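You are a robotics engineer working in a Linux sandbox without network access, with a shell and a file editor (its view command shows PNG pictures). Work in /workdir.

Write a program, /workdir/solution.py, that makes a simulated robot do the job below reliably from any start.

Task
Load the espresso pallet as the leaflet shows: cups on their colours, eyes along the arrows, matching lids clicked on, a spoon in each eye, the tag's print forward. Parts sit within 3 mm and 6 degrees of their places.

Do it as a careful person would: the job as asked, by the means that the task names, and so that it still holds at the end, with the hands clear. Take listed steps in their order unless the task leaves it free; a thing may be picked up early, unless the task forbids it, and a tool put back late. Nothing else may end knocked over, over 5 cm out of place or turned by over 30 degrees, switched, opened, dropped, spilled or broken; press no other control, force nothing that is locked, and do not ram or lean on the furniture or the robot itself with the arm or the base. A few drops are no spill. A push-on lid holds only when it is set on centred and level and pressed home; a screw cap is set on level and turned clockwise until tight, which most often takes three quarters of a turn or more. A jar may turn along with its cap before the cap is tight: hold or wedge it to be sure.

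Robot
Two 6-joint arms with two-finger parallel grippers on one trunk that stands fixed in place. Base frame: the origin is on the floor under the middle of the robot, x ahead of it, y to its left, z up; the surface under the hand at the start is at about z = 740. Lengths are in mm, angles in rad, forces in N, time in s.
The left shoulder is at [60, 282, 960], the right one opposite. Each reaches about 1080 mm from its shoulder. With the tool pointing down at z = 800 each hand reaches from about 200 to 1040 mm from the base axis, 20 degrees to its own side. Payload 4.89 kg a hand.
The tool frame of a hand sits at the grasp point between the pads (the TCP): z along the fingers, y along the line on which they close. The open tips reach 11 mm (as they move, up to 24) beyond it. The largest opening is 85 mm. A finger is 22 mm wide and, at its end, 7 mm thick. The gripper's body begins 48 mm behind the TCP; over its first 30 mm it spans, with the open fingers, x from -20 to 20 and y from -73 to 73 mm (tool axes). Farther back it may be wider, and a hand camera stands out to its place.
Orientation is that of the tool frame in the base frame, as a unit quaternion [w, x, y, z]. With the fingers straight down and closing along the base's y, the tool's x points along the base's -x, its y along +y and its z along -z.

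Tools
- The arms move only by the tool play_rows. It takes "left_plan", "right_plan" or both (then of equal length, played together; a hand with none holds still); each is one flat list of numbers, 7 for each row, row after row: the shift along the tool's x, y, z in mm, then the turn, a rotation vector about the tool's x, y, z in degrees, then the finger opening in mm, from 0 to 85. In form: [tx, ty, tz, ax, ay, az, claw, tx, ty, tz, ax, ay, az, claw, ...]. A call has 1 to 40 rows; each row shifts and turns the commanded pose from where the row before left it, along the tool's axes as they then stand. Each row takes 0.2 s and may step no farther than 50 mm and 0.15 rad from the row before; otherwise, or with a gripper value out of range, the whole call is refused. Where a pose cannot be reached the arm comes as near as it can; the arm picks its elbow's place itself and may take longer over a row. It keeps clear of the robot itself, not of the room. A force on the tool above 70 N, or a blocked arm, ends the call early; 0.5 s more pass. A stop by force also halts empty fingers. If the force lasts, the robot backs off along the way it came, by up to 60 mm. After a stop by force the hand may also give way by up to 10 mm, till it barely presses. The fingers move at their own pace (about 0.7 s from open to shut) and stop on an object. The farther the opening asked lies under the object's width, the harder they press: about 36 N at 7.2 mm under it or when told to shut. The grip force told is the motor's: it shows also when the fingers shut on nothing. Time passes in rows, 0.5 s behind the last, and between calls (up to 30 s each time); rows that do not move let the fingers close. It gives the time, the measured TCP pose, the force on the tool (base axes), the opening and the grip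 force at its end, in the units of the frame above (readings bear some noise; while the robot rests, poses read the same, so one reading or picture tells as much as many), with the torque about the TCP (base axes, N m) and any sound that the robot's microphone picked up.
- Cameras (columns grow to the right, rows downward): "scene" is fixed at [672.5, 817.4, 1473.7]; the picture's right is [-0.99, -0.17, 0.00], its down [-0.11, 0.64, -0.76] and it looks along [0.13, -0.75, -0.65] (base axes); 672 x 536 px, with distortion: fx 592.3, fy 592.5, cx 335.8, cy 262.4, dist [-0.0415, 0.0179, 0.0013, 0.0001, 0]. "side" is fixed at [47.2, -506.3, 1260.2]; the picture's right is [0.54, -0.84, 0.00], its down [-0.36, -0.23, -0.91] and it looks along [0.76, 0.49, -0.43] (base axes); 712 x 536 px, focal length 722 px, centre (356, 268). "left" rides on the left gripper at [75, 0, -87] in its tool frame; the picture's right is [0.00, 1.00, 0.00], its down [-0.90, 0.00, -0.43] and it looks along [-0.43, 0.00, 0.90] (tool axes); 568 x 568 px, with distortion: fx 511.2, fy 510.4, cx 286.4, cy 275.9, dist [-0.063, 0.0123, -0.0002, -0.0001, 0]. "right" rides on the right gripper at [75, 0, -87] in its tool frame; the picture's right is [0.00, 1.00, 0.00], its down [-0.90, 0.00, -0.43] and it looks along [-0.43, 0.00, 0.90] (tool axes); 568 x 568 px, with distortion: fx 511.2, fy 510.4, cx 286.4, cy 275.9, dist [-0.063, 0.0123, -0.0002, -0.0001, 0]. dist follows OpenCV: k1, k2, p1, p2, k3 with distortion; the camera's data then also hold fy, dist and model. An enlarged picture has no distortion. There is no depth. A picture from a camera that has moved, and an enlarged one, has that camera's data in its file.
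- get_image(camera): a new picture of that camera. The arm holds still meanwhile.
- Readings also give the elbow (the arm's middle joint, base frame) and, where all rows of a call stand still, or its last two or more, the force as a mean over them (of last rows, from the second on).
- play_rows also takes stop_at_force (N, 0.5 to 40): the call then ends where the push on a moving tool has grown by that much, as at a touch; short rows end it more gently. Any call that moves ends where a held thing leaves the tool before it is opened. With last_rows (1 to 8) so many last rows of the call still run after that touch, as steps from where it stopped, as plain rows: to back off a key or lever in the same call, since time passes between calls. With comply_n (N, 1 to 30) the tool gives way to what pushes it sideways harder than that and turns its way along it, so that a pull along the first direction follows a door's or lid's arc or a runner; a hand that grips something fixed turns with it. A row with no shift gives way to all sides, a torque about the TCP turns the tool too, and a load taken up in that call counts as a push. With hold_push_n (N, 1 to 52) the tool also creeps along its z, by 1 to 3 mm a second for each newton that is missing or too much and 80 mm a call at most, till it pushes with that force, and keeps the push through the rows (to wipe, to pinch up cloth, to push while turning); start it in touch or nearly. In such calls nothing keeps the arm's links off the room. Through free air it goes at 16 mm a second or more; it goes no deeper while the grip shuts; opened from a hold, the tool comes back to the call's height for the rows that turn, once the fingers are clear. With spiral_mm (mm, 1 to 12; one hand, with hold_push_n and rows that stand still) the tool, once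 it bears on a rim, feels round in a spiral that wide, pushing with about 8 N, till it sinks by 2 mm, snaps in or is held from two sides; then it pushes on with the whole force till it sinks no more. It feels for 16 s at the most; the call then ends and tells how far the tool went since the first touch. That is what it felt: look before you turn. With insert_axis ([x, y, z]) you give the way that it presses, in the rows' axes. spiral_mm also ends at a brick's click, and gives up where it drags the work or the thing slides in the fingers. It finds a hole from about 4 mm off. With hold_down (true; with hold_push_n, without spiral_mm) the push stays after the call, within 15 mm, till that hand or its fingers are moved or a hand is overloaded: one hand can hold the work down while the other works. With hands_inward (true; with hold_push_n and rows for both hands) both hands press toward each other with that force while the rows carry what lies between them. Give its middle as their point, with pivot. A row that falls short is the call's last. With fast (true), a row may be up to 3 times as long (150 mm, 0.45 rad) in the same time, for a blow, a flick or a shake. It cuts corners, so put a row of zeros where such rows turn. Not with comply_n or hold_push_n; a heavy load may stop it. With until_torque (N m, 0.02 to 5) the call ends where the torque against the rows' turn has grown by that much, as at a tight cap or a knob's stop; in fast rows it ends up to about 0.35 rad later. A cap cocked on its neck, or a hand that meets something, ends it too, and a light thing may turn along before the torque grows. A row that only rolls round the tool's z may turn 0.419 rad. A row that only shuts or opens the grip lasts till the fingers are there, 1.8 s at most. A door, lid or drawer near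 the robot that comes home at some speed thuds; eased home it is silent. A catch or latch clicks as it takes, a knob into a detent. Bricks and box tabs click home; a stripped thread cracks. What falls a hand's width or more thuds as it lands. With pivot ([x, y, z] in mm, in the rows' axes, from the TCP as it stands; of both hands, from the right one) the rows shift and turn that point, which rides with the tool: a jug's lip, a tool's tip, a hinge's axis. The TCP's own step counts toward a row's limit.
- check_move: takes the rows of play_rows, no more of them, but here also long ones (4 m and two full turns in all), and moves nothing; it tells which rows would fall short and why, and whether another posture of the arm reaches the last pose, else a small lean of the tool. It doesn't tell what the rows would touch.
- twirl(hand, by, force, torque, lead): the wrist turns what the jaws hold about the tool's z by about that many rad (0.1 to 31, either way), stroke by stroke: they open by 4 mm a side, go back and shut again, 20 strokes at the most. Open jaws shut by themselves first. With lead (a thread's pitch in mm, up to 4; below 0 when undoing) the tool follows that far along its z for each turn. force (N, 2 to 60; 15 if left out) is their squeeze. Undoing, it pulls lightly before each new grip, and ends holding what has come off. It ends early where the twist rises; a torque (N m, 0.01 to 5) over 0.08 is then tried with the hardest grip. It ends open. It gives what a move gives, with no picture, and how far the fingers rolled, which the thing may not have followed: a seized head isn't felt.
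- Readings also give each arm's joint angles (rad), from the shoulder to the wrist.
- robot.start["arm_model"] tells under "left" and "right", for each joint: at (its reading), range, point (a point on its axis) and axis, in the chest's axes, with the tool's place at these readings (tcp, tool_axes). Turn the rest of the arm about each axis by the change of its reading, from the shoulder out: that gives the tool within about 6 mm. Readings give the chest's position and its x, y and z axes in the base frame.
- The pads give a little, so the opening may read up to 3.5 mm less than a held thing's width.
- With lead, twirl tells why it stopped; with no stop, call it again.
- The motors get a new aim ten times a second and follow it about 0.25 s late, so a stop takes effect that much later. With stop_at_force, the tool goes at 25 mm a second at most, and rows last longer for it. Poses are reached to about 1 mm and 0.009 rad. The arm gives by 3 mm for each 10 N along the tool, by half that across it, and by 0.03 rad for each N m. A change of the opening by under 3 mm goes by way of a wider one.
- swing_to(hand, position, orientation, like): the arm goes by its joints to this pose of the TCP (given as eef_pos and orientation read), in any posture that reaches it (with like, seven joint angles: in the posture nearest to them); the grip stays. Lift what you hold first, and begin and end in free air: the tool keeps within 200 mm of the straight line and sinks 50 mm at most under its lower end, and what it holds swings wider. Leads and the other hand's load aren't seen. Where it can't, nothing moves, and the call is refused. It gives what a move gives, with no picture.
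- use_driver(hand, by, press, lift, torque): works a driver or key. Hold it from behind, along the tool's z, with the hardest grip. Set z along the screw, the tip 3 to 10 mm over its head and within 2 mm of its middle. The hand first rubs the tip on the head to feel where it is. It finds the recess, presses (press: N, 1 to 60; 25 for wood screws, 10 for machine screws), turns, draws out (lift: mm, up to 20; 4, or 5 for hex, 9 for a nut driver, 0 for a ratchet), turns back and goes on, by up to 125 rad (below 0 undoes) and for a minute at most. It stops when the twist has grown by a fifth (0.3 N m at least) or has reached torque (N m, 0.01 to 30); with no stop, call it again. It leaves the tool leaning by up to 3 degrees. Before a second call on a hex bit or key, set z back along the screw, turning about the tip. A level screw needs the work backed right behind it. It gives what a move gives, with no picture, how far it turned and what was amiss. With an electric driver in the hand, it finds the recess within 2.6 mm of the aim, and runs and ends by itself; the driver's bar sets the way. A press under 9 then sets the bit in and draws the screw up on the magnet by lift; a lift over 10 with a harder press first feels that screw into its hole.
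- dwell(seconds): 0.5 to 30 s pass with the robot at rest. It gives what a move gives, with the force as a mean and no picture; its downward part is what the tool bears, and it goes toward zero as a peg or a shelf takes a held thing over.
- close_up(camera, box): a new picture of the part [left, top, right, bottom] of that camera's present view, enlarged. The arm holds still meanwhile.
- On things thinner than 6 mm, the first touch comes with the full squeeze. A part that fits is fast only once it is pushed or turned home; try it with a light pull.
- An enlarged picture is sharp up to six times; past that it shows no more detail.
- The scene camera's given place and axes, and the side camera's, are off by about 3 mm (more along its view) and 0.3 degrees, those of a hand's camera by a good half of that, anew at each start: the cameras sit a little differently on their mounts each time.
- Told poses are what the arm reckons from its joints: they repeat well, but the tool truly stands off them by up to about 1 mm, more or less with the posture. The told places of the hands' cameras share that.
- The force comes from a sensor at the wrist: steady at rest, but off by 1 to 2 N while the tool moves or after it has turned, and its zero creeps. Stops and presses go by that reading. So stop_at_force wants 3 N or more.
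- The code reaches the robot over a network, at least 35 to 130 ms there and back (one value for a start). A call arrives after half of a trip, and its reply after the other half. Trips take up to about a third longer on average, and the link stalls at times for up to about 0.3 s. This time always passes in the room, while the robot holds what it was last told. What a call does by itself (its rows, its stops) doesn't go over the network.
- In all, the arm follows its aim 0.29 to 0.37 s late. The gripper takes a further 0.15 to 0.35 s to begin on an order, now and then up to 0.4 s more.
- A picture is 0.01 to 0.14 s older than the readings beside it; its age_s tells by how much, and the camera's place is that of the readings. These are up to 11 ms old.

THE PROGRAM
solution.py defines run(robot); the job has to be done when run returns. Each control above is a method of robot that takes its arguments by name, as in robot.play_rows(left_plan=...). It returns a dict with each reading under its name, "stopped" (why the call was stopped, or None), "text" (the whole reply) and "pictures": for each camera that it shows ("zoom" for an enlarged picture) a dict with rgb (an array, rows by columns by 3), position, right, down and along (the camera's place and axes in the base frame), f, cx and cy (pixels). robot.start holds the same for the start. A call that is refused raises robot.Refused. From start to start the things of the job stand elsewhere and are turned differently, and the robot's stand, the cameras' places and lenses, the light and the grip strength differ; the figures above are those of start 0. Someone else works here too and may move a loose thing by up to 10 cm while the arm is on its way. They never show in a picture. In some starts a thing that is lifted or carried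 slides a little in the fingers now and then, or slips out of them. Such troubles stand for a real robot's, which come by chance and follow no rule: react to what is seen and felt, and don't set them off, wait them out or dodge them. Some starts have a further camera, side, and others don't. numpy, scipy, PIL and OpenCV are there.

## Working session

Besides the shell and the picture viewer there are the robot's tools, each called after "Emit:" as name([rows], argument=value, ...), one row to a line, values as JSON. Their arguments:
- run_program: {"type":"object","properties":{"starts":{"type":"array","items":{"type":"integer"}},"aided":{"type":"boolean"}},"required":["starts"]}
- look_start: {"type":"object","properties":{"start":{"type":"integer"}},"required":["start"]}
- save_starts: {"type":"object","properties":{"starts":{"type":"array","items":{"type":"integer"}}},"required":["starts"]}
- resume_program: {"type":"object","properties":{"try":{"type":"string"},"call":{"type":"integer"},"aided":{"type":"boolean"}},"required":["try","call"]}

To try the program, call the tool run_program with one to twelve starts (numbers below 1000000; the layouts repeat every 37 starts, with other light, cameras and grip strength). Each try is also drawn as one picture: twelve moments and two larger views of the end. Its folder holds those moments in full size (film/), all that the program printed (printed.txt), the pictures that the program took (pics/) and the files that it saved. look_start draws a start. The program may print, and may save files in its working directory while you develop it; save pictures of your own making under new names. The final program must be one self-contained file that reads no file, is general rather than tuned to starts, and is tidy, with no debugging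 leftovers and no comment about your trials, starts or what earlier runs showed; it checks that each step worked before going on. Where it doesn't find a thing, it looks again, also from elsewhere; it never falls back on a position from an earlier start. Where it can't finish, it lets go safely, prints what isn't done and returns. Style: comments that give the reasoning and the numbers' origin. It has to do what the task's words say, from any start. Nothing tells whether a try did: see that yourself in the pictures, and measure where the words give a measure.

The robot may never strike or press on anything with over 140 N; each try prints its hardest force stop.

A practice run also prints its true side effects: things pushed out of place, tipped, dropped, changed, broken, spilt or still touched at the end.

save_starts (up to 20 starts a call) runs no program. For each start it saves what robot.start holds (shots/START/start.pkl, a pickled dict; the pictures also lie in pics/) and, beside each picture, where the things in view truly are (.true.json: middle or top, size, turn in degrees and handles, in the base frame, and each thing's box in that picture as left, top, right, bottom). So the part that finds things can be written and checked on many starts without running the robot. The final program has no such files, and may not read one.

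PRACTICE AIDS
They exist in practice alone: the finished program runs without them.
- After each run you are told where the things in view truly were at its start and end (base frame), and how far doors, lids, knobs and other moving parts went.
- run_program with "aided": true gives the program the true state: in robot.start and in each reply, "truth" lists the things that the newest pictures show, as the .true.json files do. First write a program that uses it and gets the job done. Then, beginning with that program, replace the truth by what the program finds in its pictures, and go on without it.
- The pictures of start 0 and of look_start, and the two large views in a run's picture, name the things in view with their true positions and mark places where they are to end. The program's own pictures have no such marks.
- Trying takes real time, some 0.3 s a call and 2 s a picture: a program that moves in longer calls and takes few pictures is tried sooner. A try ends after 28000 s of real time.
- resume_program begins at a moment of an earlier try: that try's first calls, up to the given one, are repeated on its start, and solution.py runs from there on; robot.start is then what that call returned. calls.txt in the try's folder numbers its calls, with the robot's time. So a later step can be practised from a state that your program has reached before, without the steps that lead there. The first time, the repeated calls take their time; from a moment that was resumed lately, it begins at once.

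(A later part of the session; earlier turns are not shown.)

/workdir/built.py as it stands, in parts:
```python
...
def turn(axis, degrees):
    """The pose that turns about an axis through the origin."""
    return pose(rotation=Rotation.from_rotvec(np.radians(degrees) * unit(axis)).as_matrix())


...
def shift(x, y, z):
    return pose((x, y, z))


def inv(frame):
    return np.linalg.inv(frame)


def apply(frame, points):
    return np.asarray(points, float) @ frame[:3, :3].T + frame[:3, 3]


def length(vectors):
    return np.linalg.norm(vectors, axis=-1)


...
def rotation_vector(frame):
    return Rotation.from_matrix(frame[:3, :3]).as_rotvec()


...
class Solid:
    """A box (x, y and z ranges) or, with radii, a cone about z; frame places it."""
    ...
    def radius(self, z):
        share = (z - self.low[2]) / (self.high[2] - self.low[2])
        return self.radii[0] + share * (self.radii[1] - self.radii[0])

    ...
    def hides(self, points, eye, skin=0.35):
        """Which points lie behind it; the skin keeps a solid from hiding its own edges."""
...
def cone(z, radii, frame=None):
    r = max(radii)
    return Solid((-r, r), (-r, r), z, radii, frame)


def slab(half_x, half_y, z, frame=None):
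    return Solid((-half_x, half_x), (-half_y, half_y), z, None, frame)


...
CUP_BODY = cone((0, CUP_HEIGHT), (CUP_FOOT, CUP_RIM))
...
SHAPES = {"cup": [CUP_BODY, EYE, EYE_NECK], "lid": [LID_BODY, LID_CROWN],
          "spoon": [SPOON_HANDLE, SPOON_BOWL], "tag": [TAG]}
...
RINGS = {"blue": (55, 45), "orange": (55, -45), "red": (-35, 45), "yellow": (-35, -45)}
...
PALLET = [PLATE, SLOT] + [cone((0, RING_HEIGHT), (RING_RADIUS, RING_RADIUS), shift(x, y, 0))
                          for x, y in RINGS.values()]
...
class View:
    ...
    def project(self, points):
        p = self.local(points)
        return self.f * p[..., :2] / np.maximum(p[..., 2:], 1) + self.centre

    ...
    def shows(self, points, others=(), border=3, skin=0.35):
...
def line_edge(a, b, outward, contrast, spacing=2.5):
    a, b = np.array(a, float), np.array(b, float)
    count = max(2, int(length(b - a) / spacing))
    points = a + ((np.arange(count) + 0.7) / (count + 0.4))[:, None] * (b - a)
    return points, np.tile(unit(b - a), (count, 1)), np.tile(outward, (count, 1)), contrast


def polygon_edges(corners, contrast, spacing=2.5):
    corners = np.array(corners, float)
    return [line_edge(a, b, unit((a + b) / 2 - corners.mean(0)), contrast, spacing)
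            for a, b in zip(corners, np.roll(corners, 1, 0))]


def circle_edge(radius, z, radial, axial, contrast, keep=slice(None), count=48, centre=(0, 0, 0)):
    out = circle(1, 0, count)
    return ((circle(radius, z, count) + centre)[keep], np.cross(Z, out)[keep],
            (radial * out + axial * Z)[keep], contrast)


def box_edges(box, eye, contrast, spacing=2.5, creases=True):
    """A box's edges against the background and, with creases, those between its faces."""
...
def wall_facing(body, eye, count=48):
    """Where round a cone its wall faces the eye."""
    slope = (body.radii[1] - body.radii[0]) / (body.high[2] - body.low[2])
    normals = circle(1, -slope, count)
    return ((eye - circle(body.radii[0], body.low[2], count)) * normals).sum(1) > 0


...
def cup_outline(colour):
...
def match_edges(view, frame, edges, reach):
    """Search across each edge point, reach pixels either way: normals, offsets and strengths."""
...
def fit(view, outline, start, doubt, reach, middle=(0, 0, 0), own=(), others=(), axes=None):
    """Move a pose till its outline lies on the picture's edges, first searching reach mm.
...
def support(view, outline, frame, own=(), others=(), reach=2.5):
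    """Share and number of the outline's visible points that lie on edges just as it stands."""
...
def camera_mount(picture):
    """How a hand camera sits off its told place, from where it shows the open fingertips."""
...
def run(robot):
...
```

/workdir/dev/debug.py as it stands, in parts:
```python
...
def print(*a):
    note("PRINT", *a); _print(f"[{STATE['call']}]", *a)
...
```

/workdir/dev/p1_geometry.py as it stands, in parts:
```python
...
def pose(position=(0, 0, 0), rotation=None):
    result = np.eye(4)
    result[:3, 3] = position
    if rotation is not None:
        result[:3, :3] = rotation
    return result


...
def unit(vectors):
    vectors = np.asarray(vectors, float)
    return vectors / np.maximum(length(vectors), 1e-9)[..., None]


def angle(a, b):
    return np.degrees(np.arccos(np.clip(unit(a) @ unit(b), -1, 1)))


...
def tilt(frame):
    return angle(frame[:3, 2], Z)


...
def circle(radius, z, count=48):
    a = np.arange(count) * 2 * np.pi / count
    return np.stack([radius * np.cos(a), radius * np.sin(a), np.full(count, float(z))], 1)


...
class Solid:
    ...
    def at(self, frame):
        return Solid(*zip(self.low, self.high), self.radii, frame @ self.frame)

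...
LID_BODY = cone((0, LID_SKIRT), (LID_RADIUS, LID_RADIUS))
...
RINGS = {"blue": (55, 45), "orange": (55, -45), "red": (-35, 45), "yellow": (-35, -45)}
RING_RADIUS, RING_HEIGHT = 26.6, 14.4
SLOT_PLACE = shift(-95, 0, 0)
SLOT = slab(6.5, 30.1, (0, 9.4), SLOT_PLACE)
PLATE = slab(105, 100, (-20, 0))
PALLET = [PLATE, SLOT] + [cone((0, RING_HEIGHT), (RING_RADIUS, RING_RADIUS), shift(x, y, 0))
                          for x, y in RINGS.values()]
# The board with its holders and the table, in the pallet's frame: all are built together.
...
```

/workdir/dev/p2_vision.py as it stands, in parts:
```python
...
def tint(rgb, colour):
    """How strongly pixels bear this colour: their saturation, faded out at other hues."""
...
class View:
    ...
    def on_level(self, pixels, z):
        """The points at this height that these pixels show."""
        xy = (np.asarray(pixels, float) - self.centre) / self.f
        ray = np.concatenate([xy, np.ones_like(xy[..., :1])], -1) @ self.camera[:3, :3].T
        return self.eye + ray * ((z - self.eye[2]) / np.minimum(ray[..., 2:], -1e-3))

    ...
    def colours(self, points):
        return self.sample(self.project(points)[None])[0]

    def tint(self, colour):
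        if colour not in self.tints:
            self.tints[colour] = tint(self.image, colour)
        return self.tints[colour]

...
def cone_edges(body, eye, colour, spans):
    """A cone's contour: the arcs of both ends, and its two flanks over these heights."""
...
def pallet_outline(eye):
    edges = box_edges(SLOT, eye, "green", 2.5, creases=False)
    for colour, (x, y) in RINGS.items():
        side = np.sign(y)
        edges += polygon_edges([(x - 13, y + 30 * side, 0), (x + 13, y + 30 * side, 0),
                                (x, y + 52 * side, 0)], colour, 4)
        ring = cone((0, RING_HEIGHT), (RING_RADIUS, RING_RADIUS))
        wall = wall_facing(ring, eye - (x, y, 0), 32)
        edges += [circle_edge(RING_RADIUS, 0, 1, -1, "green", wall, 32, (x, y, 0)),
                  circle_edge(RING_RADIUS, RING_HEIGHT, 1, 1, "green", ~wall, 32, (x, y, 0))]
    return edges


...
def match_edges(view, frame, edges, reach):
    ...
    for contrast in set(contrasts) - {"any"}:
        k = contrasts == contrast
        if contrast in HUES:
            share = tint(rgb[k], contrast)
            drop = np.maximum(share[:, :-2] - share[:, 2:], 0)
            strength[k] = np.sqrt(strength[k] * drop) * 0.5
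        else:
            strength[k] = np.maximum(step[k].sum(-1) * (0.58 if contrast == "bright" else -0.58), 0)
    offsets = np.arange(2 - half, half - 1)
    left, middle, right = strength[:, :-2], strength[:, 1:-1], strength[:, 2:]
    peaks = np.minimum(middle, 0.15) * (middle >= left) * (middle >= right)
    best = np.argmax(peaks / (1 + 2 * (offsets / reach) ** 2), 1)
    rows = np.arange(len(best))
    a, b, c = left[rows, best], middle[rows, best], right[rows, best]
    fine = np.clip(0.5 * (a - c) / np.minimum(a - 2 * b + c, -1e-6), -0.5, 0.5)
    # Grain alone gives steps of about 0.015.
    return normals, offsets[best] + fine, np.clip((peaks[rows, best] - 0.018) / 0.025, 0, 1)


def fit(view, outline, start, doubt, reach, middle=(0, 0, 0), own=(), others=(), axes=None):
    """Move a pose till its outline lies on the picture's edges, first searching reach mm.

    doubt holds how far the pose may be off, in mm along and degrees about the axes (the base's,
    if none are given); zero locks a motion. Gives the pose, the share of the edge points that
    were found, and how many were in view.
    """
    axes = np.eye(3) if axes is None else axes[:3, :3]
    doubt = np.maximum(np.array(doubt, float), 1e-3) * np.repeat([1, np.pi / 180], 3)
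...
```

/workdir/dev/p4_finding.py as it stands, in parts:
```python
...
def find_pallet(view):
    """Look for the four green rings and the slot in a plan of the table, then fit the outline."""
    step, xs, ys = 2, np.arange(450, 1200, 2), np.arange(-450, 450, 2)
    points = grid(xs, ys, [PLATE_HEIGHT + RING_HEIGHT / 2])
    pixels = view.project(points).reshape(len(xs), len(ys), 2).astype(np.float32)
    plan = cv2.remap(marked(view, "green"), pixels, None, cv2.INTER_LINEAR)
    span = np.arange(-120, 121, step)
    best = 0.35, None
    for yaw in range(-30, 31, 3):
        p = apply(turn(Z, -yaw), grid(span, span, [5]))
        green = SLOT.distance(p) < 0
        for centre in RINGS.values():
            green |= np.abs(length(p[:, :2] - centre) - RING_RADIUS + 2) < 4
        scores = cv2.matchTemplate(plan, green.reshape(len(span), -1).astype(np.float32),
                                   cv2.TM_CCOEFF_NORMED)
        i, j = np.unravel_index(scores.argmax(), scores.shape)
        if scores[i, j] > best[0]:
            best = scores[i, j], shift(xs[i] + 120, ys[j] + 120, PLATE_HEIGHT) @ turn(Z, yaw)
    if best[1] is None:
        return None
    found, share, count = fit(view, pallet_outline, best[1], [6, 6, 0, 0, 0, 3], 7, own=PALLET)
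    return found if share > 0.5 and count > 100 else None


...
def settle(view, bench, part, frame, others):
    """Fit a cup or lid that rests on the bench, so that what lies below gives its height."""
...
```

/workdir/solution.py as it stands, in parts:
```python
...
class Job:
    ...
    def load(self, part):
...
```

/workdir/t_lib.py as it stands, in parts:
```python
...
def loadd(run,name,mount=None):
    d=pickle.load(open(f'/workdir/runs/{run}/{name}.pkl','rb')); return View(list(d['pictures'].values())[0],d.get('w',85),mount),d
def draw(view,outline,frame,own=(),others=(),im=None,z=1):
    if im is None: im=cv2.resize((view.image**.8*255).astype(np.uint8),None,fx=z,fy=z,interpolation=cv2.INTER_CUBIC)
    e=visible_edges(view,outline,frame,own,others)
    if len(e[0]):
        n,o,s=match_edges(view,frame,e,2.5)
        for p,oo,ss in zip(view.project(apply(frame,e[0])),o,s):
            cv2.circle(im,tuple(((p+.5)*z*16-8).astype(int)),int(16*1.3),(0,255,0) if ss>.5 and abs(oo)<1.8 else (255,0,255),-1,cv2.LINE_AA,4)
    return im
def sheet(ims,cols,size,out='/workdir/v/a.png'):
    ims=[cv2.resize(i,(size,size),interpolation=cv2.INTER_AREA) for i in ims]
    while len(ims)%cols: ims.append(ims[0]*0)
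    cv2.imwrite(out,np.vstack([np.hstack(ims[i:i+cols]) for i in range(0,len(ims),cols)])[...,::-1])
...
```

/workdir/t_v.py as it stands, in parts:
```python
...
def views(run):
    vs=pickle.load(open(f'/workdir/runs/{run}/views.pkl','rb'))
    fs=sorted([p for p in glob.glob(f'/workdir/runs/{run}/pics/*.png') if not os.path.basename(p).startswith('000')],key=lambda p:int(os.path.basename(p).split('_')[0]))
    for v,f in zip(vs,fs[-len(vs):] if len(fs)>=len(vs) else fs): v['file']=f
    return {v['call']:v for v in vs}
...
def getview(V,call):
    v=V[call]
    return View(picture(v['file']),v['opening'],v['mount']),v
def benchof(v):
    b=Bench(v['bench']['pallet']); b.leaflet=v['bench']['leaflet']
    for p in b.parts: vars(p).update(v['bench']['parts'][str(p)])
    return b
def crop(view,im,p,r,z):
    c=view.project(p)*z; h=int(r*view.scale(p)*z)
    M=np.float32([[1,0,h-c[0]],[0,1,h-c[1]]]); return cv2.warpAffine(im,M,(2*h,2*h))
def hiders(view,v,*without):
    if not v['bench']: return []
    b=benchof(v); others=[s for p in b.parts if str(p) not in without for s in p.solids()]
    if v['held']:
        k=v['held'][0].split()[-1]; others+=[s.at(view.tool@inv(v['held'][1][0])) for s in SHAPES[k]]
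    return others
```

View /workdir/v/a.png

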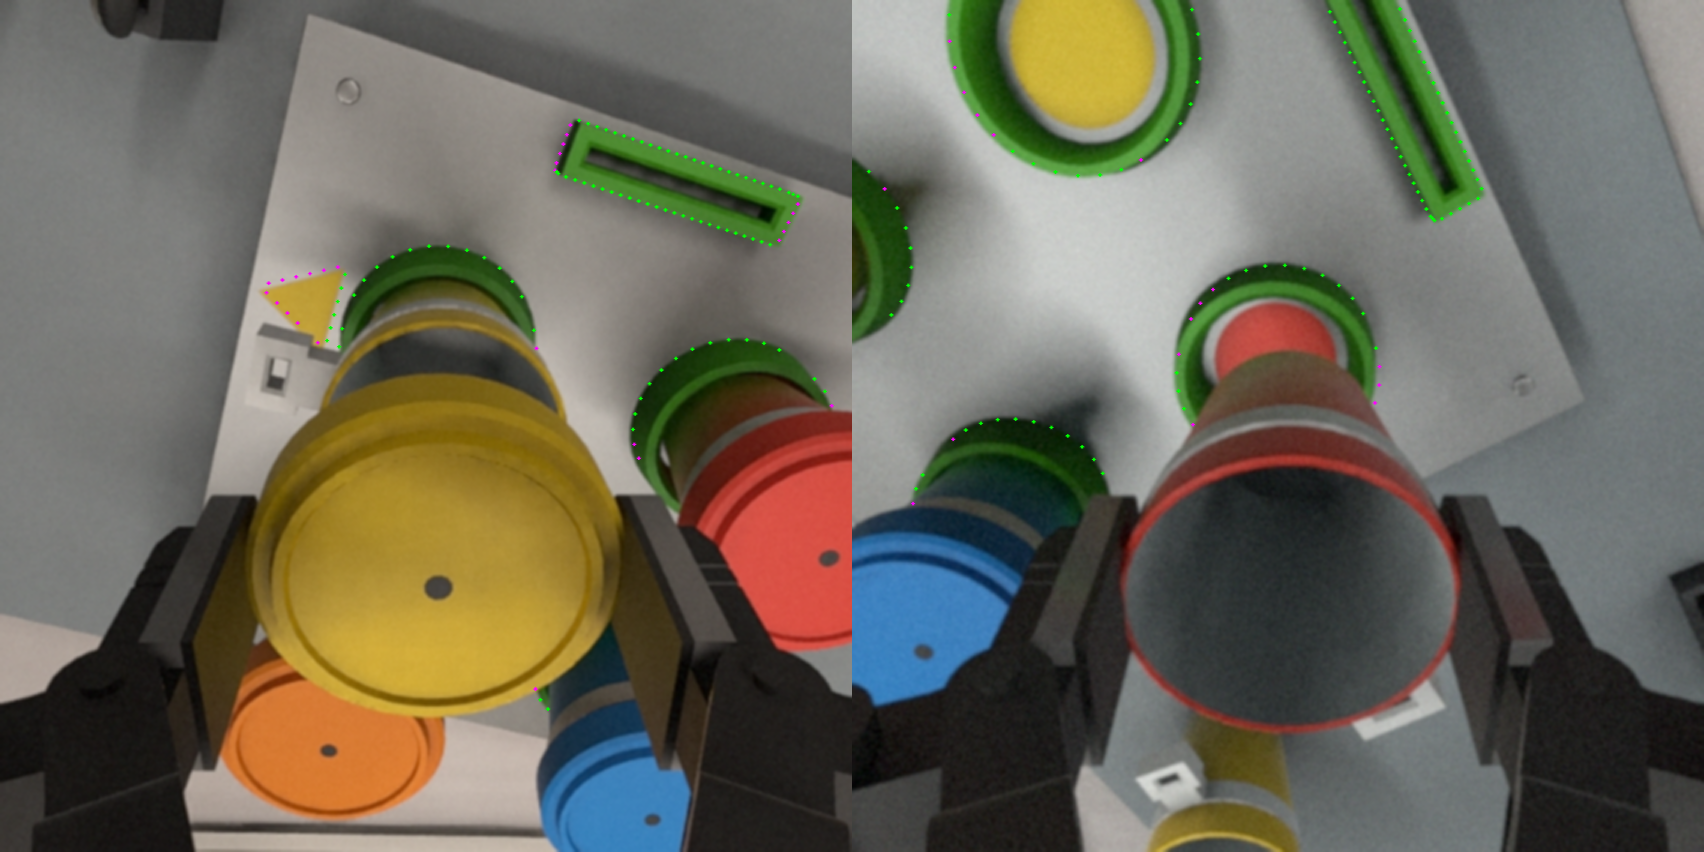

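```bash
cd /workdir && export OMP_NUM_THREADS=1 OPENBLAS_NUM_THREADS=1 && cat runs/008_start22/pics/213_right.json | tr -d '\n '; echo; ls runs/007_start3 | head -30 | tr '\n' ' '; cat > t_ba.py <<'EOF'
from t_v import *
from scipy.optimize import least_squares
def adjust(model,theta,items,sig,rounds=2,reach=3,extra=None):
    """model(theta,eye,nominal)->edges ; items: (view,frame,own,others,doubt6)"""
    names=list(theta); t0=np.array([theta[k] for k in names],float); t=t0.copy()
    frames=[it[1] for it in items]
    for r in range(rounds):
        H=np.diag(1/np.array([sig.get(k,1.) for k in names])**2); g=H@(t0-t); keep=[]; res=[]
        for i,(view,_,own,others,doubt,arg) in enumerate(items):
            th=dict(zip(names,t))
            f,sh,n=fit(view,lambda e:model(th,e,arg),frames[i],doubt,reach if r==0 else 1,own=own,others=others); frames[i]=f
            eye=apply(inv(f),view.eye); E=model(th,eye,arg)
            P,T,O=(np.vstack([e[k] for e in E]) for k in range(3)); C=np.concatenate([[e[3]]*len(e[0]) for e in E])
            seen=view.shows(apply(f,P),others)
            for s in own: seen&=~s.hides(P,eye,.6)
            if seen.sum()<20: continue
            nrm,off,st=match_edges(view,f,(P[seen],T[seen],O[seen],C[seen]),3.5)
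            px=view.project(apply(f,P[seen])); J=[]
            for k in names:
                if k=='px': J.append((C[seen]!='any')*1.); continue
                t2=dict(th); t2[k]+=1e-3; P2=np.vstack([e[0] for e in model(t2,eye,arg)])
                J.append(((view.project(apply(f,P2[seen]))-px)*nrm).sum(1)/1e-3 if len(P2)==len(P) else np.zeros(seen.sum()))
            K=[]
            for k in range(6):
                d=shift(*(1e-3*np.eye(3)[k])) if k<3 else turn(np.eye(3)[k-3],1e-3)
                K.append(((view.project(apply(f@d,P[seen]))-px)*nrm).sum(1)/1e-3)
            J=np.array(J).T; K=np.array(K).T
            if 'px' in th: off=off-th['px']*(C[seen]!='any')
            w=st/(1+(off/1.)**2)**2/0.5**2
            d=inv(items[i][1])@f; cur=np.concatenate([d[:3,3],np.degrees(rotation_vector(d))])
            D=np.diag(1/np.maximum(doubt,1e-3)**2)
            A=K.T*w@K+D; B=K.T*w@J; b=K.T*w@off-D@(cur*(np.array(doubt)>0))
            H+=J.T*w@J-B.T@np.linalg.solve(A,B); g+=J.T*w@off-B.T@np.linalg.solve(A,b)
            res.append((i,sh,n,np.sqrt(np.average(off**2,weights=w+1e-9))))
        t=t+np.linalg.solve(H,g); sd=np.sqrt(np.diag(np.linalg.inv(H)))
    print('  '.join(f'{k}={v:.2f}±{s:.2f}' for k,v,s in zip(names,t,sd)),' rms',round(np.mean([r[3] for r in res]),3),'share',round(np.mean([r[1] for r in res]),3))
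    return dict(zip(names,t)),frames,res
def pallet_model(t,eye,arg):
    edges=box_edges(slab(t['sx'],t['sy'],(0,t['sz']),shift(t['spos'],0,0)),eye,'green',2.3,creases=False)
    for colour,(x0,y0) in RINGS.items():
        side=np.sign(y0); x=t['back'] if x0>0 else t['front']; y=side*t['ry']
        edges+=polygon_edges([(x-t['aw'],y+t['ab']*side,t['az']),(x+t['aw'],y+t['ab']*side,t['az']),(x,y+t['at']*side,t['az'])],colour,3.7)
        wall=wall_facing(cone((0,14.4),(26.6,26.6)),eye-(x0,y0,0),32)
        edges+=[circle_edge(t['rb'],0,1,-1,'green',wall,32,(x,y,0)),circle_edge(t['rt'],t['rz'],1,1,'green',~wall,32,(x,y,0))]
    return edges
if __name__=='__main__':
    V=views('008_start22'); P=shift(815,15,768); items=[]; calls=[]
    for c in list(V)[:48]:
        view,v=getview(V,c); others=hiders(view,v)
        if support(view,pallet_outline,P,PALLET,others)[1]>40: items.append((view,P,PALLET,others,[1.5,1.5,1.5,.2,.2,.2],None)); calls.append((c,v['hand']))
    th=dict(sx=6.5,sy=30.1,sz=9.4,spos=-95,back=55,front=-35,ry=45,aw=13,ab=30,at=52,az=0,rb=26.6,rt=26.6,rz=14.4,px=0)
    for sig in ({},dict(back=.001,front=.001,ry=.001,spos=.001)):
        t,fr,res=adjust(pallet_model,th,items,sig,4)
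    for (c,h),f in zip(calls,fr): print(c,h[0],f[:3,3]-P[:3,3],end=' ; ')
EOF
python t_ba.py
```

```text
{"position":[707.9,-53.1,973.1],"right":[-0.2962,0.9551,-0.0022],"down":[0.8602,0.2678,0.434],"along":[0.4151,0.1266,-0.9009],"f":511.2,"cx":286.4,"cy":275.9,"fy":510.4,"dist":[-0.063,0.0123,-0.0002,-0.0001,0],"model":"radial","age_s":0.025}
calls.txt cup0.pkl cup1.pkl cup2.pkl cup3.pkl film film.png leaflet.pkl lid0.pkl lid1.pkl lid2.pkl lid3.pkl pallet.pkl pics printed.txt s0.pkl s1.pkl s2.pkl s3.pkl solution.py spoons.pkl tag.pkl sx=6.78±0.02  sy=29.86±0.04  sz=10.80±0.07  spos=-95.72±0.23  back=54.72±0.26  front=-35.02±0.24  ry=44.94±0.04  aw=13.56±0.05  ab=30.44±0.04  at=52.39±0.08  az=0.92±0.06  rb=27.76±0.03  rt=26.73±0.03  rz=13.64±0.08  px=-0.69±0.03  rms 0.487 share 0.929
sx=6.83±0.02  sy=29.83±0.03  sz=10.65±0.07  spos=-95.00±0.00  back=55.00±0.00  front=-35.00±0.00  ry=45.00±0.00  aw=13.63±0.05  ab=30.26±0.03  at=52.38±0.06  az=1.26±0.06  rb=27.63±0.02  rt=26.85±0.02  rz=14.02±0.08  px=-0.76±0.03  rms 0.516 share 0.891
3 l [-1.1 -0.3 -4.2] ; 5 l [-0.6 -1.9 -3.2] ; 7 l [-0.2 -2.1 -5.5] ; 9 l [-1.5  1.2 -0.8] ; 11 l [ 0.7 -1.6 -3.8] ; 16 r [0.4 1.6 0.5] ; 20 r [1.3 1.7 0.1] ; 23 l [-0.  -0.3 -1.4] ; 31 l [-0.3  0.3 -0.2] ; 37 l [ 0.  -0.1 -0.7] ; 39 l [-0.3  0.2 -0.4] ; 45 l [-0.2  0.  -0.1] ; 51 l [-0.2 -0.1 -0.5] ; 61 l [-0.1  0.2 -0.7] ; 67 l [-0.3  0.2 -0.5] ; 76 r [ 1.   0.2 -0.1] ; 86 r [0.9 0.2 0. ] ; 94 r [0.9 0.3 0.2] ; 102 r [0.8 0.2 0.5] ; 110 r [0.8 0.2 0.6] ; 119 r [0.8 0.1 0.5] ; 130 l [-0.6 -0.2  0.5] ; 136 l [-0.9 -0.5  0.8] ; 140 l [-0.2 -0.6 -1.2] ; 146 l [-1.   0.7  1. ] ; 152 l [-1.1  0.7  1.2] ; 154 l [-1.9  0.3 -0. ] ; 160 l [-1.3  0.3  1.6] ; 170 l [-1.4  0.4  1.3] ; 179 r [-0.3  0.4  1.4] ; 187 r [-0.2  0.4  1.5] ; 195 r [-0.2  0.4  1.5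] ; 203 r [-0.2  0.3  1.5] ; 213 r [-0.3 -0.1  2. ] ; 223 l [-0.8 -0.1 -0.4] ; 
```

```bash
cd /workdir && export OMP_NUM_THREADS=1 OPENBLAS_NUM_THREADS=1 && sed -n 1,200p runs/007_start3/solution.py | tail -45 | cut -c1-200; python - <<'EOF'
import pickle
d=pickle.load(open('/workdir/runs/007_start3/pallet.pkl','rb')); print(d.keys(), d['pictures'].keys(), [t for t in d.get('truth',[]) if 'pallet' in t['name']])
EOF
ls runs/00[3-6]*/pics/*zoom.png | tr '\n' ' ' | sed 's/runs\///g; s/_start0\/pics//g; s/_zoom.png//g'
```

```text
        p0=s.cmd[h][0]
        rows=s.rows(h,[(P,Q)],w,step)
        if w is not None: s.w[h]=w
        for i in range(0,len(rows),40):
            s.last=s.r.play_rows(**{h+'_plan':[float(x) for r in rows[i:i+40] for x in r]},**k)
            if s.last['stopped']:
                d=np.array(P)-p0; d=d/np.linalg.norm(d)
                s.cmd[h]=(p0+d*((s.pose(h)[0]-p0)@d),Q); break
        return s.last
def st(b,h,tag=''):
    r=b.last; p,R=b.pose(h); c,Q=b.cmd[h]
    extra={k:v for k,v in r.items() if not k.startswith(('left','right','chest')) and k not in ('text','t','pictures','truth','stopped')}
    print(tag,'t',r['t'],p,'err',(p-c).round(1),np.degrees(Rot.from_matrix(R@Q.T).as_rotvec()).round(1),'F',r[h+'_wrist_force'],'w',r[h+'_width'],'g',r[h+'_grasp_force'],(r['stopped'] or '')[:25],str(
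def tr(rep,name,near):
    print('   ',[(t['name'][-4:],t['centre'],t['yaw'],t['tilt']) for t in rep.get('truth',[]) if any(n in t['name'] for n in name.split()) and np.hypot(*(np.array(t['centre'][:2])-near[:2]))<40])
def run(robot):
    b=C(robot)
    th=robot.start['truth']
    tag=[t for t in th if t['name']=='batch tag'][0]['centre']; Bc=np.array([tag[0]+100,tag[1]-220,0])
    def keep(h,name,rep):
        pickle.dump(dict(pictures=rep['pictures'],truth=rep['truth'],hand=h,p=b.pose(h)[0],R=b.pose(h)[1],w=b.last[h+'_width'],B=Bc),open(name+'.pkl','wb'))
    def view(h,T,pitch,dist,name,size=None):
        R=Ry(-pitch)@DOWN; T=np.array(T,float)
        P=T-R@(CAMP+CAMZ*dist); s=1 if h=='left' else -1
        d=P[:2]-[60,420*s]; lim=870+3.5*pitch
        if np.linalg.norm(d)>lim: P[:2]-=d*(1-lim/np.linalg.norm(d))
        b.move(h,P,R,step=49)
        if size is None: rep=robot.get_image(camera=h)
        else:
            p,Q=b.pose(h); c=dict(position=p+Q@CAMP,right=Q@[0,1,0],down=Q@[-.903,0,-.43],along=Q@CAMZ,f=511.2,cx=286.4,cy=275.9)
            u=proj(c,T)[0]; s=size/2/np.linalg.norm(T-c['position'])*511
            rep=robot.close_up(camera=h,box=[int(max(0,u[0]-s)),int(max(0,u[1]-s)),int(min(568,u[0]+s)),int(min(568,u[1]+s))])
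        keep(h,name,rep)
    b.move('right',[560,-400,1080],DOWN,step=49)
    view('left',Bc+[270,0,840],35,680,'leaflet')
    view('left',Bc+[0,0,770],5,400,'pallet')
    view('left',Bc+[-90,230,760],20,520,'s0')
    view('left',Bc+[110,300,760],20,480,'s1')
    for i,t in enumerate(t for t in th if t['name']=='espresso cup'): view('left',t['centre'],0,260,'cup%d'%i,130)
    view('left',tag,20,260,'tag',110)
    b.move('left',[560,400,1080],DOWN,step=49)
    view('right',Bc+[-90,-230,760],20,520,'s2')
    view('right',Bc+[110,-300,760],20,480,'s3')
    for i,t in enumerate(t for t in th if t['name']=='espresso lid'): view('right',t['centre'],10,240,'lid%d'%i,110)
    view('right',Bc+[-85,-205,790],15,280,'spoons',220)
dict_keys(['pictures', 'truth', 'hand', 'p', 'R', 'w', 'B']) dict_keys(['left']) [{'name': 'espresso pallet', 'centre': [815.0, 115.0, 765.0], 'size': [200.0, 210.0, 34.0], 'yaw': -90.0, 'tilt': 0, 'foot_top_z': [748.0, 782.0]}]
003/003 003/004 003/005 003/006 003/009 004/001 004/004 004/007 004/010 004/013 004/015 004/017 004/021 004/024 004/027 004/030 004/032 004/036 004/038 004/041 004/043 004/047 004/049 004/053 004/057 004/060 004/063 004/069 004/072 004/077 004/081 005/002 005/005 005/067 005/070 
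```

```bash
cd /workdir && export OMP_NUM_THREADS=1 OPENBLAS_NUM_THREADS=1 && python - <<'EOF'
s=open('dev/p2_vision.py').read()
old=s[s.index("    offsets = np.arange(2 - half, half - 1)\n"):s.index("def fit(view")]
new='''    offsets = np.arange(2 - half, half - 1)
    left, middle, right = strength[:, :-2], strength[:, 1:-1], strength[:, 2:]
    peaks = np.minimum(middle, 0.15) * (middle >= left) * (middle >= right)
    best = np.argmax(peaks / (1 + 2 * (offsets / reach) ** 2), 1)
    rows = np.arange(len(best))
    # Grain alone gives steps of about 0.015.
    weights = np.clip((peaks[rows, best] - 0.018) / 0.025, 0, 1)
    # Roots and tints pull a blurred edge to its darker side, so the plain values place it.
    plain = length(rgb[:, :-2] - rgb[:, 2:])
    best = np.clip(best + np.argmax([plain[rows, best + k] for k in range(3)], 0) - 1,
                   0, len(offsets) - 1)
    a, b, c = (plain[rows, best + k] for k in range(3))
    fine = np.clip(0.5 * (a - c) / np.minimum(a - 2 * b + c, -1e-6), -0.6, 0.6)
    return normals, offsets[best] + fine, weights


'''
open('dev/p2_vision.py','w').write(s.replace(old,new))
s=open('t_ba.py').read()
s=s[:s.index("    th=dict(sx")]+'''    for run in RUNS:
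        view,d=loadd(run,'pallet'); view,d=loadd(run,'pallet',camera_mount(list(d['pictures'].values())[0]))
        items.append((view,shift(d['B'][0]+15,d['B'][1],768),PALLET,[],[1.5,1.5,1.5,.2,.2,.2],None)); calls.append((run[9:],'l'))
    th=dict(sx=6.5,sy=30.1,sz=9.4,spos=-95,back=55,front=-35,ry=45,aw=13,ab=30,at=52,az=0,rb=26.6,rt=26.6,rz=14.4,px=0)
    for sig in (dict(back=.001,front=.001,ry=.001),dict(back=.001,front=.001,ry=.001,px=.001)):
        t,fr,res=adjust(pallet_model,th,items,sig,4)
    for (c,h),f,it in zip(calls,fr,items): print(c,h[0],f[:3,3]-it[1][:3,3],end=' ; ')
'''
open('t_ba.py','w').write(s)
EOF
python t_ba.py
```

```text
sx=6.62±0.02  sy=30.10±0.02  sz=10.22±0.07  spos=-95.90±0.02  back=55.00±0.00  front=-35.00±0.00  ry=45.00±0.00  aw=13.34±0.04  ab=30.68±0.03  at=52.32±0.05  az=0.55±0.05  rb=27.98±0.02  rt=26.71±0.02  rz=13.45±0.06  px=-0.37±0.02  rms 0.306 share 0.96
sx=6.46±0.01  sy=29.97±0.02  sz=9.66±0.07  spos=-95.90±0.02  back=55.00±0.00  front=-35.00±0.00  ry=45.00±0.00  aw=12.90±0.03  ab=30.93±0.02  at=51.96±0.04  az=0.33±0.04  rb=27.83±0.01  rt=26.56±0.02  rz=13.17±0.07  px=-0.00±0.00  rms 0.224 share 0.959
3 l [-1.6  0.7 -1.8] ; 5 l [-0.5 -1.2 -3.2] ; 7 l [-1.8 -0.5 -1.4] ; 9 l [-0.9  1.  -0.3] ; 11 l [-0.2 -0.3 -2.3] ; 16 r [-0.1  0.4  1.4] ; 20 r [0.9 1.1 1.1] ; 23 l [ 0.  -0.1 -0.6] ; 31 l [-0.2  0.5  0.4] ; 37 l [0.1 0.2 0.2] ; 39 l [-0.2  0.4  0.5] ; 45 l [-0.1  0.2  0.5] ; 51 l [-0.1  0.1  0.5] ; 61 l [-0.   0.3  0.3] ; 67 l [-0.3  0.3  0.4] ; 76 r [1.1 0.2 0.8] ; 86 r [1.  0.3 1. ] ; 94 r [1.  0.3 0.6] ; 102 r [0.9 0.2 1. ] ; 110 r [0.8 0.3 1.1] ; 119 r [0.9 0.2 0.9] ; 130 l [-0.2 -0.2  0.5] ; 136 l [-0.6 -0.3  0.6] ; 140 l [-0.1 -0.   0. ] ; 146 l [-0.7  0.6  0.4] ; 152 l [-0.8  0.6  0.5] ; 154 l [-0.6  0.4 -0.9] ; 160 l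 [-0.8  0.3  0.3] ; 170 l [-0.9  0.1  0.1] ; 179 r [0.3 0.3 0.8] ; 187 r [0.5 0.2 1. ] ; 195 r [0.4 0.3 1.4] ; 203 r [0.4 0.2 1.4] ; 213 r [0.4 0.3 1.3] ; 223 l [-0.8 -0.1  0.1] ; 12 l [ 3.1 -0.1  1.1] ; 16 l [ 0.4 -1.4  0.2] ; 20 l [ 0.4 -0.6  1.6] ; 3 l [0.9 0.1 0.9] ; 36 l [ 0.6 -1.3  0.2] ; 43 l [ 0.2 -0.5  0.2] ; 51 l [ 1.3 -0.4  1.2] ; 7 l [ 1.3  0.1 -0.6] ; 9 l [0.6 1.5 1.4] ; 
```

```bash
cd /workdir && export OMP_NUM_THREADS=1 OPENBLAS_NUM_THREADS=1 && python - <<'EOF'
s=open('dev/p1_geometry.py').read()
s=s.replace("""RING_RADIUS, RING_HEIGHT = 26.6, 14.4
SLOT_PLACE = shift(-95, 0, 0)
SLOT = slab(6.5, 30.1, (0, 9.4), SLOT_PLACE)
PLATE = slab(105, 100, (-20, 0))
PALLET = [PLATE, SLOT] + [cone((0, RING_HEIGHT), (RING_RADIUS, RING_RADIUS), shift(x, y, 0))
                          for x, y in RINGS.values()]""","""RING_RADII, RING_HEIGHT = (27.85, 26.55), 13.2
RING = cone((0, RING_HEIGHT), RING_RADII)
SLOT_PLACE = shift(-96, 0, 0)
SLOT = slab(6.5, 30, (0, 9.8), SLOT_PLACE)
PLATE = slab(105, 100, (-20, 0))
PALLET = [PLATE, SLOT] + [RING.at(shift(x, y, 0)) for x, y in RINGS.values()]""")
open('dev/p1_geometry.py','w').write(s)
s=open('dev/p2_vision.py').read()
s=s.replace("""        edges += polygon_edges([(x - 13, y + 30 * side, 0), (x + 13, y + 30 * side, 0),
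                                (x, y + 52 * side, 0)], colour, 4)
        ring = cone((0, RING_HEIGHT), (RING_RADIUS, RING_RADIUS))
        wall = wall_facing(ring, eye - (x, y, 0), 32)
        edges += [circle_edge(RING_RADIUS, 0, 1, -1, "green", wall, 32, (x, y, 0)),
                  circle_edge(RING_RADIUS, RING_HEIGHT, 1, 1, "green", ~wall, 32, (x, y, 0))]""","""        edges += polygon_edges([(x - 13, y + 31 * side, 0.3), (x + 13, y + 31 * side, 0.3),
                                (x, y + 52 * side, 0.3)], colour, 4)
        wall = wall_facing(RING, eye - (x, y, 0), 32)
        edges += [circle_edge(RING_RADII[0], 0, 1, -1, "green", wall, 32, (x, y, 0)),
                  circle_edge(RING_RADII[1], RING_HEIGHT, 1, 1, "green", ~wall, 32, (x, y, 0))]""")
open('dev/p2_vision.py','w').write(s)
s=open('dev/p4_finding.py').read()
s=s.replace("- RING_RADIUS + 2) < 4","- RING_RADII[1] + 2) < 4")
open('dev/p4_finding.py','w').write(s)
EOF
grep -n RING_RADIUS dev/p*.py; cat > t_bl.py <<'EOF'
from t_ba import *
def lid_model(t,eye,col):
    near=wall_facing(LID_BODY,eye); body=cone((t['z0'],t['zs']),(t['r0'],t['r1']))
    e=[circle_edge(t['r0'],t['z0'],1,-1,col,near),circle_edge(t['r1'],t['zs'],1,1,col,~near)]
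    if eye[2]>20:
        u=circle(1,0)@unit(eye*(1,1,0))*np.hypot(*eye[:2])
        nr=(u-26)/eye[2]>0.15; fr=(24-u)/eye[2]>0.15
        e+=[circle_edge(t['rd'],t['zd'],-1,0,col,count=16),
            circle_edge(t['ri'],t['zi'],1,0,'dark',fr),circle_edge(t['rj'],t['zj'],1,0,'bright',fr),
            circle_edge(t['rc'],t['zc'],1,0,'bright',nr),circle_edge(t['rk'],t['zk'],1,0,'dark',nr),circle_edge(t['rm'],t['zm'],1,0,'bright',nr)]
    return e
def colour_at(view,p):
    px=view.colours(p+circle(10,0,8))
    return max(RINGS,key=lambda c:tint(px[None],c).sum())
items=[]
for run in RUNS:
    for i in range(4):
        view,d=loadd(run,f'lid{i}'); c=view.on_level(view.size/2,760)
        t=min([t for t in d['truth'] if t['name']=='espresso lid'],key=lambda t:length(t['centre']-c))
        if t['tilt']==0:
            f=pose(t['centre'])@shift(0,0,-7); col=colour_at(view,f[:3,3]+13*Z)
            f=fit(view,lambda e:cone_edges(LID_BODY,e,col,[]),f,[4,4,3,0,0,0],5,own=[LID_BODY])[0]
            items.append((view,f,[],[],[3,3,2.5,.2,.2,0],col))
print(len(items),[round(angle(it[0].eye-it[1][:3,3],Z)) for it in items])
V=views('008_start22')
for c,col,z in [(88,'orange',748),(86,'blue',822),(119,'orange',822),(170,'red',822),(213,'yellow',822),(225,'blue',822),(223,'blue',822),(70,'blue',0),(154,'red',0),(173,'yellow',0)]:
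    view,v=getview(V,c); b=benchof(v); p=b.lids[col]
    f=pose([*p.frame[:2,3],z]) if z else settle(view,b,p,p.frame,[])[0]
    items.append((view,f,[],[],[3,3,1,.3,.3,0] if z else [3,3,1,3,3,0],col))
th=dict(r0=30,z0=0,r1=30,zs=10.5,rd=2.2,zd=13,ri=24,zi=14,rj=23.6,zj=12.5,rc=25.5,zc=14,rk=26,zk=11.2,rm=29.7,zm=10.5)
t,fr,res=adjust(lid_model,th,items,dict(z0=.001),5,reach=1)
print([ (f[:3,3].round(1).tolist()) for f in fr[-10:]],[round(tilt(f),1) for f in fr[-3:]])
sheet([crop(items[i][0],draw(items[i][0],lambda e:lid_model(t,e,items[i][5]),fr[i],z=2),fr[i][:3,3]+7*Z,36,2) for i in (0,5,9,14,-3,-2)],3,560)
EOF
python t_bl.py
```

```text
21 [34, 34, 34, 34, 34, 34, 35, 35, 35, 35, 34, 34, 34, 34, 35, 35, 35, 34, 34, 35, 42]
r0=29.89±0.05  z0=-0.00±0.00  r1=29.89±0.05  zs=10.53±0.05  rd=2.18±0.01  zd=13.78±0.04  ri=23.55±0.04  zi=14.56±0.05  rj=22.85±0.04  zj=13.40±0.05  rc=25.33±0.04  zc=14.61±0.05  rk=26.09±0.04  zk=11.88±0.05  rm=29.94±0.05  zm=10.57±0.05  rms 0.147 share 0.951
[[833.3, -283.5, 748.2], [871.1, 59.2, 821.9], [871.5, -30.9, 821.9], [778.7, 60.2, 820.9], [779.7, -29.6, 822.0], [870.8, 60.2, 823.9], [869.8, 58.3, 820.6], [934.5, -300.4, 745.9], [654.1, -24.6, 745.7], [694.4, -341.7, 744.7]] [np.float64(11.9), np.float64(13.2), np.float64(8.7)]
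```

View /workdir/v/a.png

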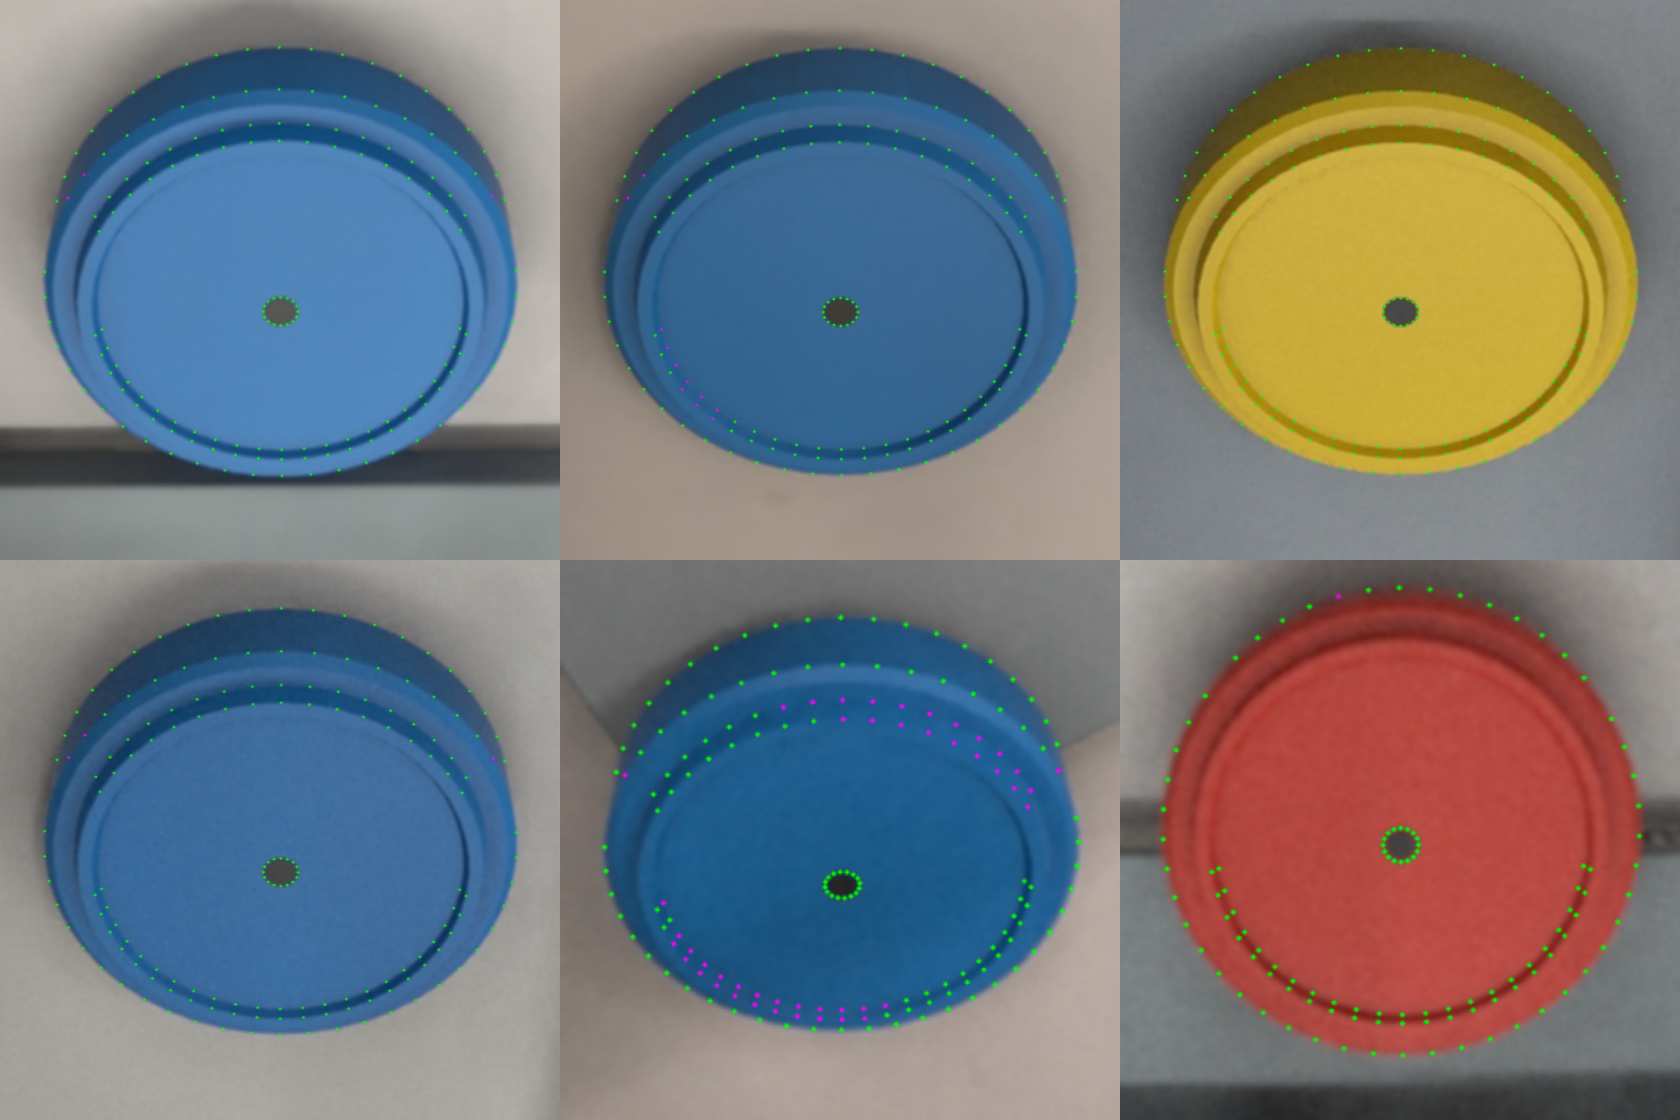

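```bash
cd /workdir && export OMP_NUM_THREADS=1 OPENBLAS_NUM_THREADS=1 && cat > t_bc.py <<'EOF'
from t_ba import *
def cup_model(t,eye,col):
    body=cone((0,t['h']),(t['rf'],t['rr'])); wall=wall_facing(CUP_BODY,eye)
    e=[circle_edge(t['rf'],0,1,-1,col,wall!=(eye[2]<0)),circle_edge(t['rr'],t['h'],1,1,col,wall!=(eye[2]>62))]
    share=CUP_BODY.radius(eye[2])/np.hypot(*eye[:2])
    if abs(share)<1:
        for side in (-1,1):
            a=np.arctan2(eye[1],eye[0])+side*np.arccos(share); out=np.array([np.cos(a),np.sin(a),0])
            e+=[line_edge(*(out*(t['w0']+(t['w1']-t['w0'])*z/62)+z*Z for z in span),out,col,3.3) for span in [(1,40),(52,61)]]
    for z,r,way in ((t['b0'],t['p0'],1),(t['b1'],t['p1'],-1)):
        e.append(circle_edge(r,z,.13*way,way,col,wall))
    if eye[2]>72: e.append(circle_edge(t['ri'],t['hi'],-1,0,col))
    ev=box_edges(Solid((t['e0'],t['e1']),(-t['ew'],t['ew']),(t['ez0'],t['ez1'])),eye,'any',1.9)+box_edges(Solid((24,t['e0']),(-t['nw'],t['nw']),(t['ez0'],t['ez1'])),eye,'any',1.9)
    e+=[tuple(a[(np.abs(p[:,1])>5.6)|(p[:,0]>33)] for a in (p,tt,o))+(c,) for p,tt,o,c in ev]
    e+=polygon_edges([(t['mx']+t['ma']*i,t['mb']*j,t['ez1']) for i,j in ((1,1),(1,-1),(-1,-1),(-1,1))],'any',1.45)
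    return e
def colour_at(view,f):
    px=view.colours(apply(f,circle(25.8,62,24)))
    return max(RINGS,key=lambda c:tint(px[None],c).sum())
items=[]
for run in RUNS:
    for i in range(4):
        view,d=loadd(run,f'cup{i}'); c=view.on_level(view.size/2,780)
        t=min([t for t in d['truth'] if t['name']=='espresso cup'],key=lambda t:length(t['centre']-c))
        if t['tilt']==0:
            f=pose(t['centre'])@turn(Z,t['yaw'])@shift(-9,0,-31); col=max(RINGS,key=lambda c:view.tint(c).sum())
            f,sh,_=fit(view,cup_outline(col),f,[4,4,3,0,0,0],5,own=[CUP_BODY])
            if sh>.55: items.append((view,f,SHAPES['cup'],[],[3,3,2.5,.2,.2,.5],col))
print(len(items))
V=views('008_start22'); n0=len(items)
for c,col in [(25,'blue'),(37,'blue'),(55,'orange'),(67,'orange'),(124,'red'),(136,'red'),(140,'yellow'),(152,'yellow'),(76,'blue'),(94,'orange'),(160,'red'),(179,'yellow')]:
    view,v=getview(V,c); b=benchof(V[list(V)[list(V).index(c)+1]] if c not in (25,55,124,140) else v); p=b.cups[col]
    items.append((view,p.frame,SHAPES['cup'],hiders(view,v,col+' cup')+b.fittings,[3,3,.7,.3,.3,2],col))
th=dict(h=62,rf=18.6,rr=26.4,w0=18.6,w1=26.4,b0=42,p0=24.5,b1=50,p1=24.9,ri=25.15,hi=62,e0=32.3,e1=43.9,ew=8.5,nw=5.9,ez0=42,ez1=50,mx=38.1,ma=2.8,mb=4.55)
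t,fr,res=adjust(cup_model,th,items,dict(h=.001),5,reach=1.5)
print([ (f[:3,3].round(1).tolist()) for f in fr[n0:]]); print(np.mean([f[2,3]-round(f[2,3]/8-.5)*8-4 for f in fr[:n0]]))
sheet([crop(items[i][0],draw(items[i][0],lambda e:cup_model(t,e,items[i][5]),fr[i],SHAPES['cup'],z=2),fr[i][:3,3]+45*Z,48,2) for i in (0,5,9,14,n0+1,n0+4)],3,560)
EOF
python t_bc.py
```

```text
10
h=62.00±0.00  rf=18.80±0.04  rr=26.76±0.03  w0=19.02±0.03  w1=26.96±0.03  b0=41.89±0.09  p0=25.22±0.04  b1=49.83±0.07  p1=25.43±0.03  ri=25.29±0.03  hi=61.99±0.02  e0=32.32±0.04  e1=44.02±0.05  ew=8.61±0.01  nw=6.11±0.02  ez0=41.96±0.05  ez1=50.07±0.04  mx=38.27±0.04  ma=2.71±0.01  mb=4.59±0.02  rms 0.271 share 0.845
[[775.9, 208.0, 747.9], [869.6, 58.9, 767.7], [865.9, 284.9, 747.7], [870.3, -30.3, 767.6], [766.1, 334.9, 747.6], [778.4, 60.5, 767.5], [877.7, 193.9, 747.5], [778.1, -29.7, 767.7], [870.5, 59.8, 768.5], [871.7, -29.6, 768.1], [779.9, 60.6, 767.5], [779.7, -29.3, 768.1]]
-0.10539786317519884
```

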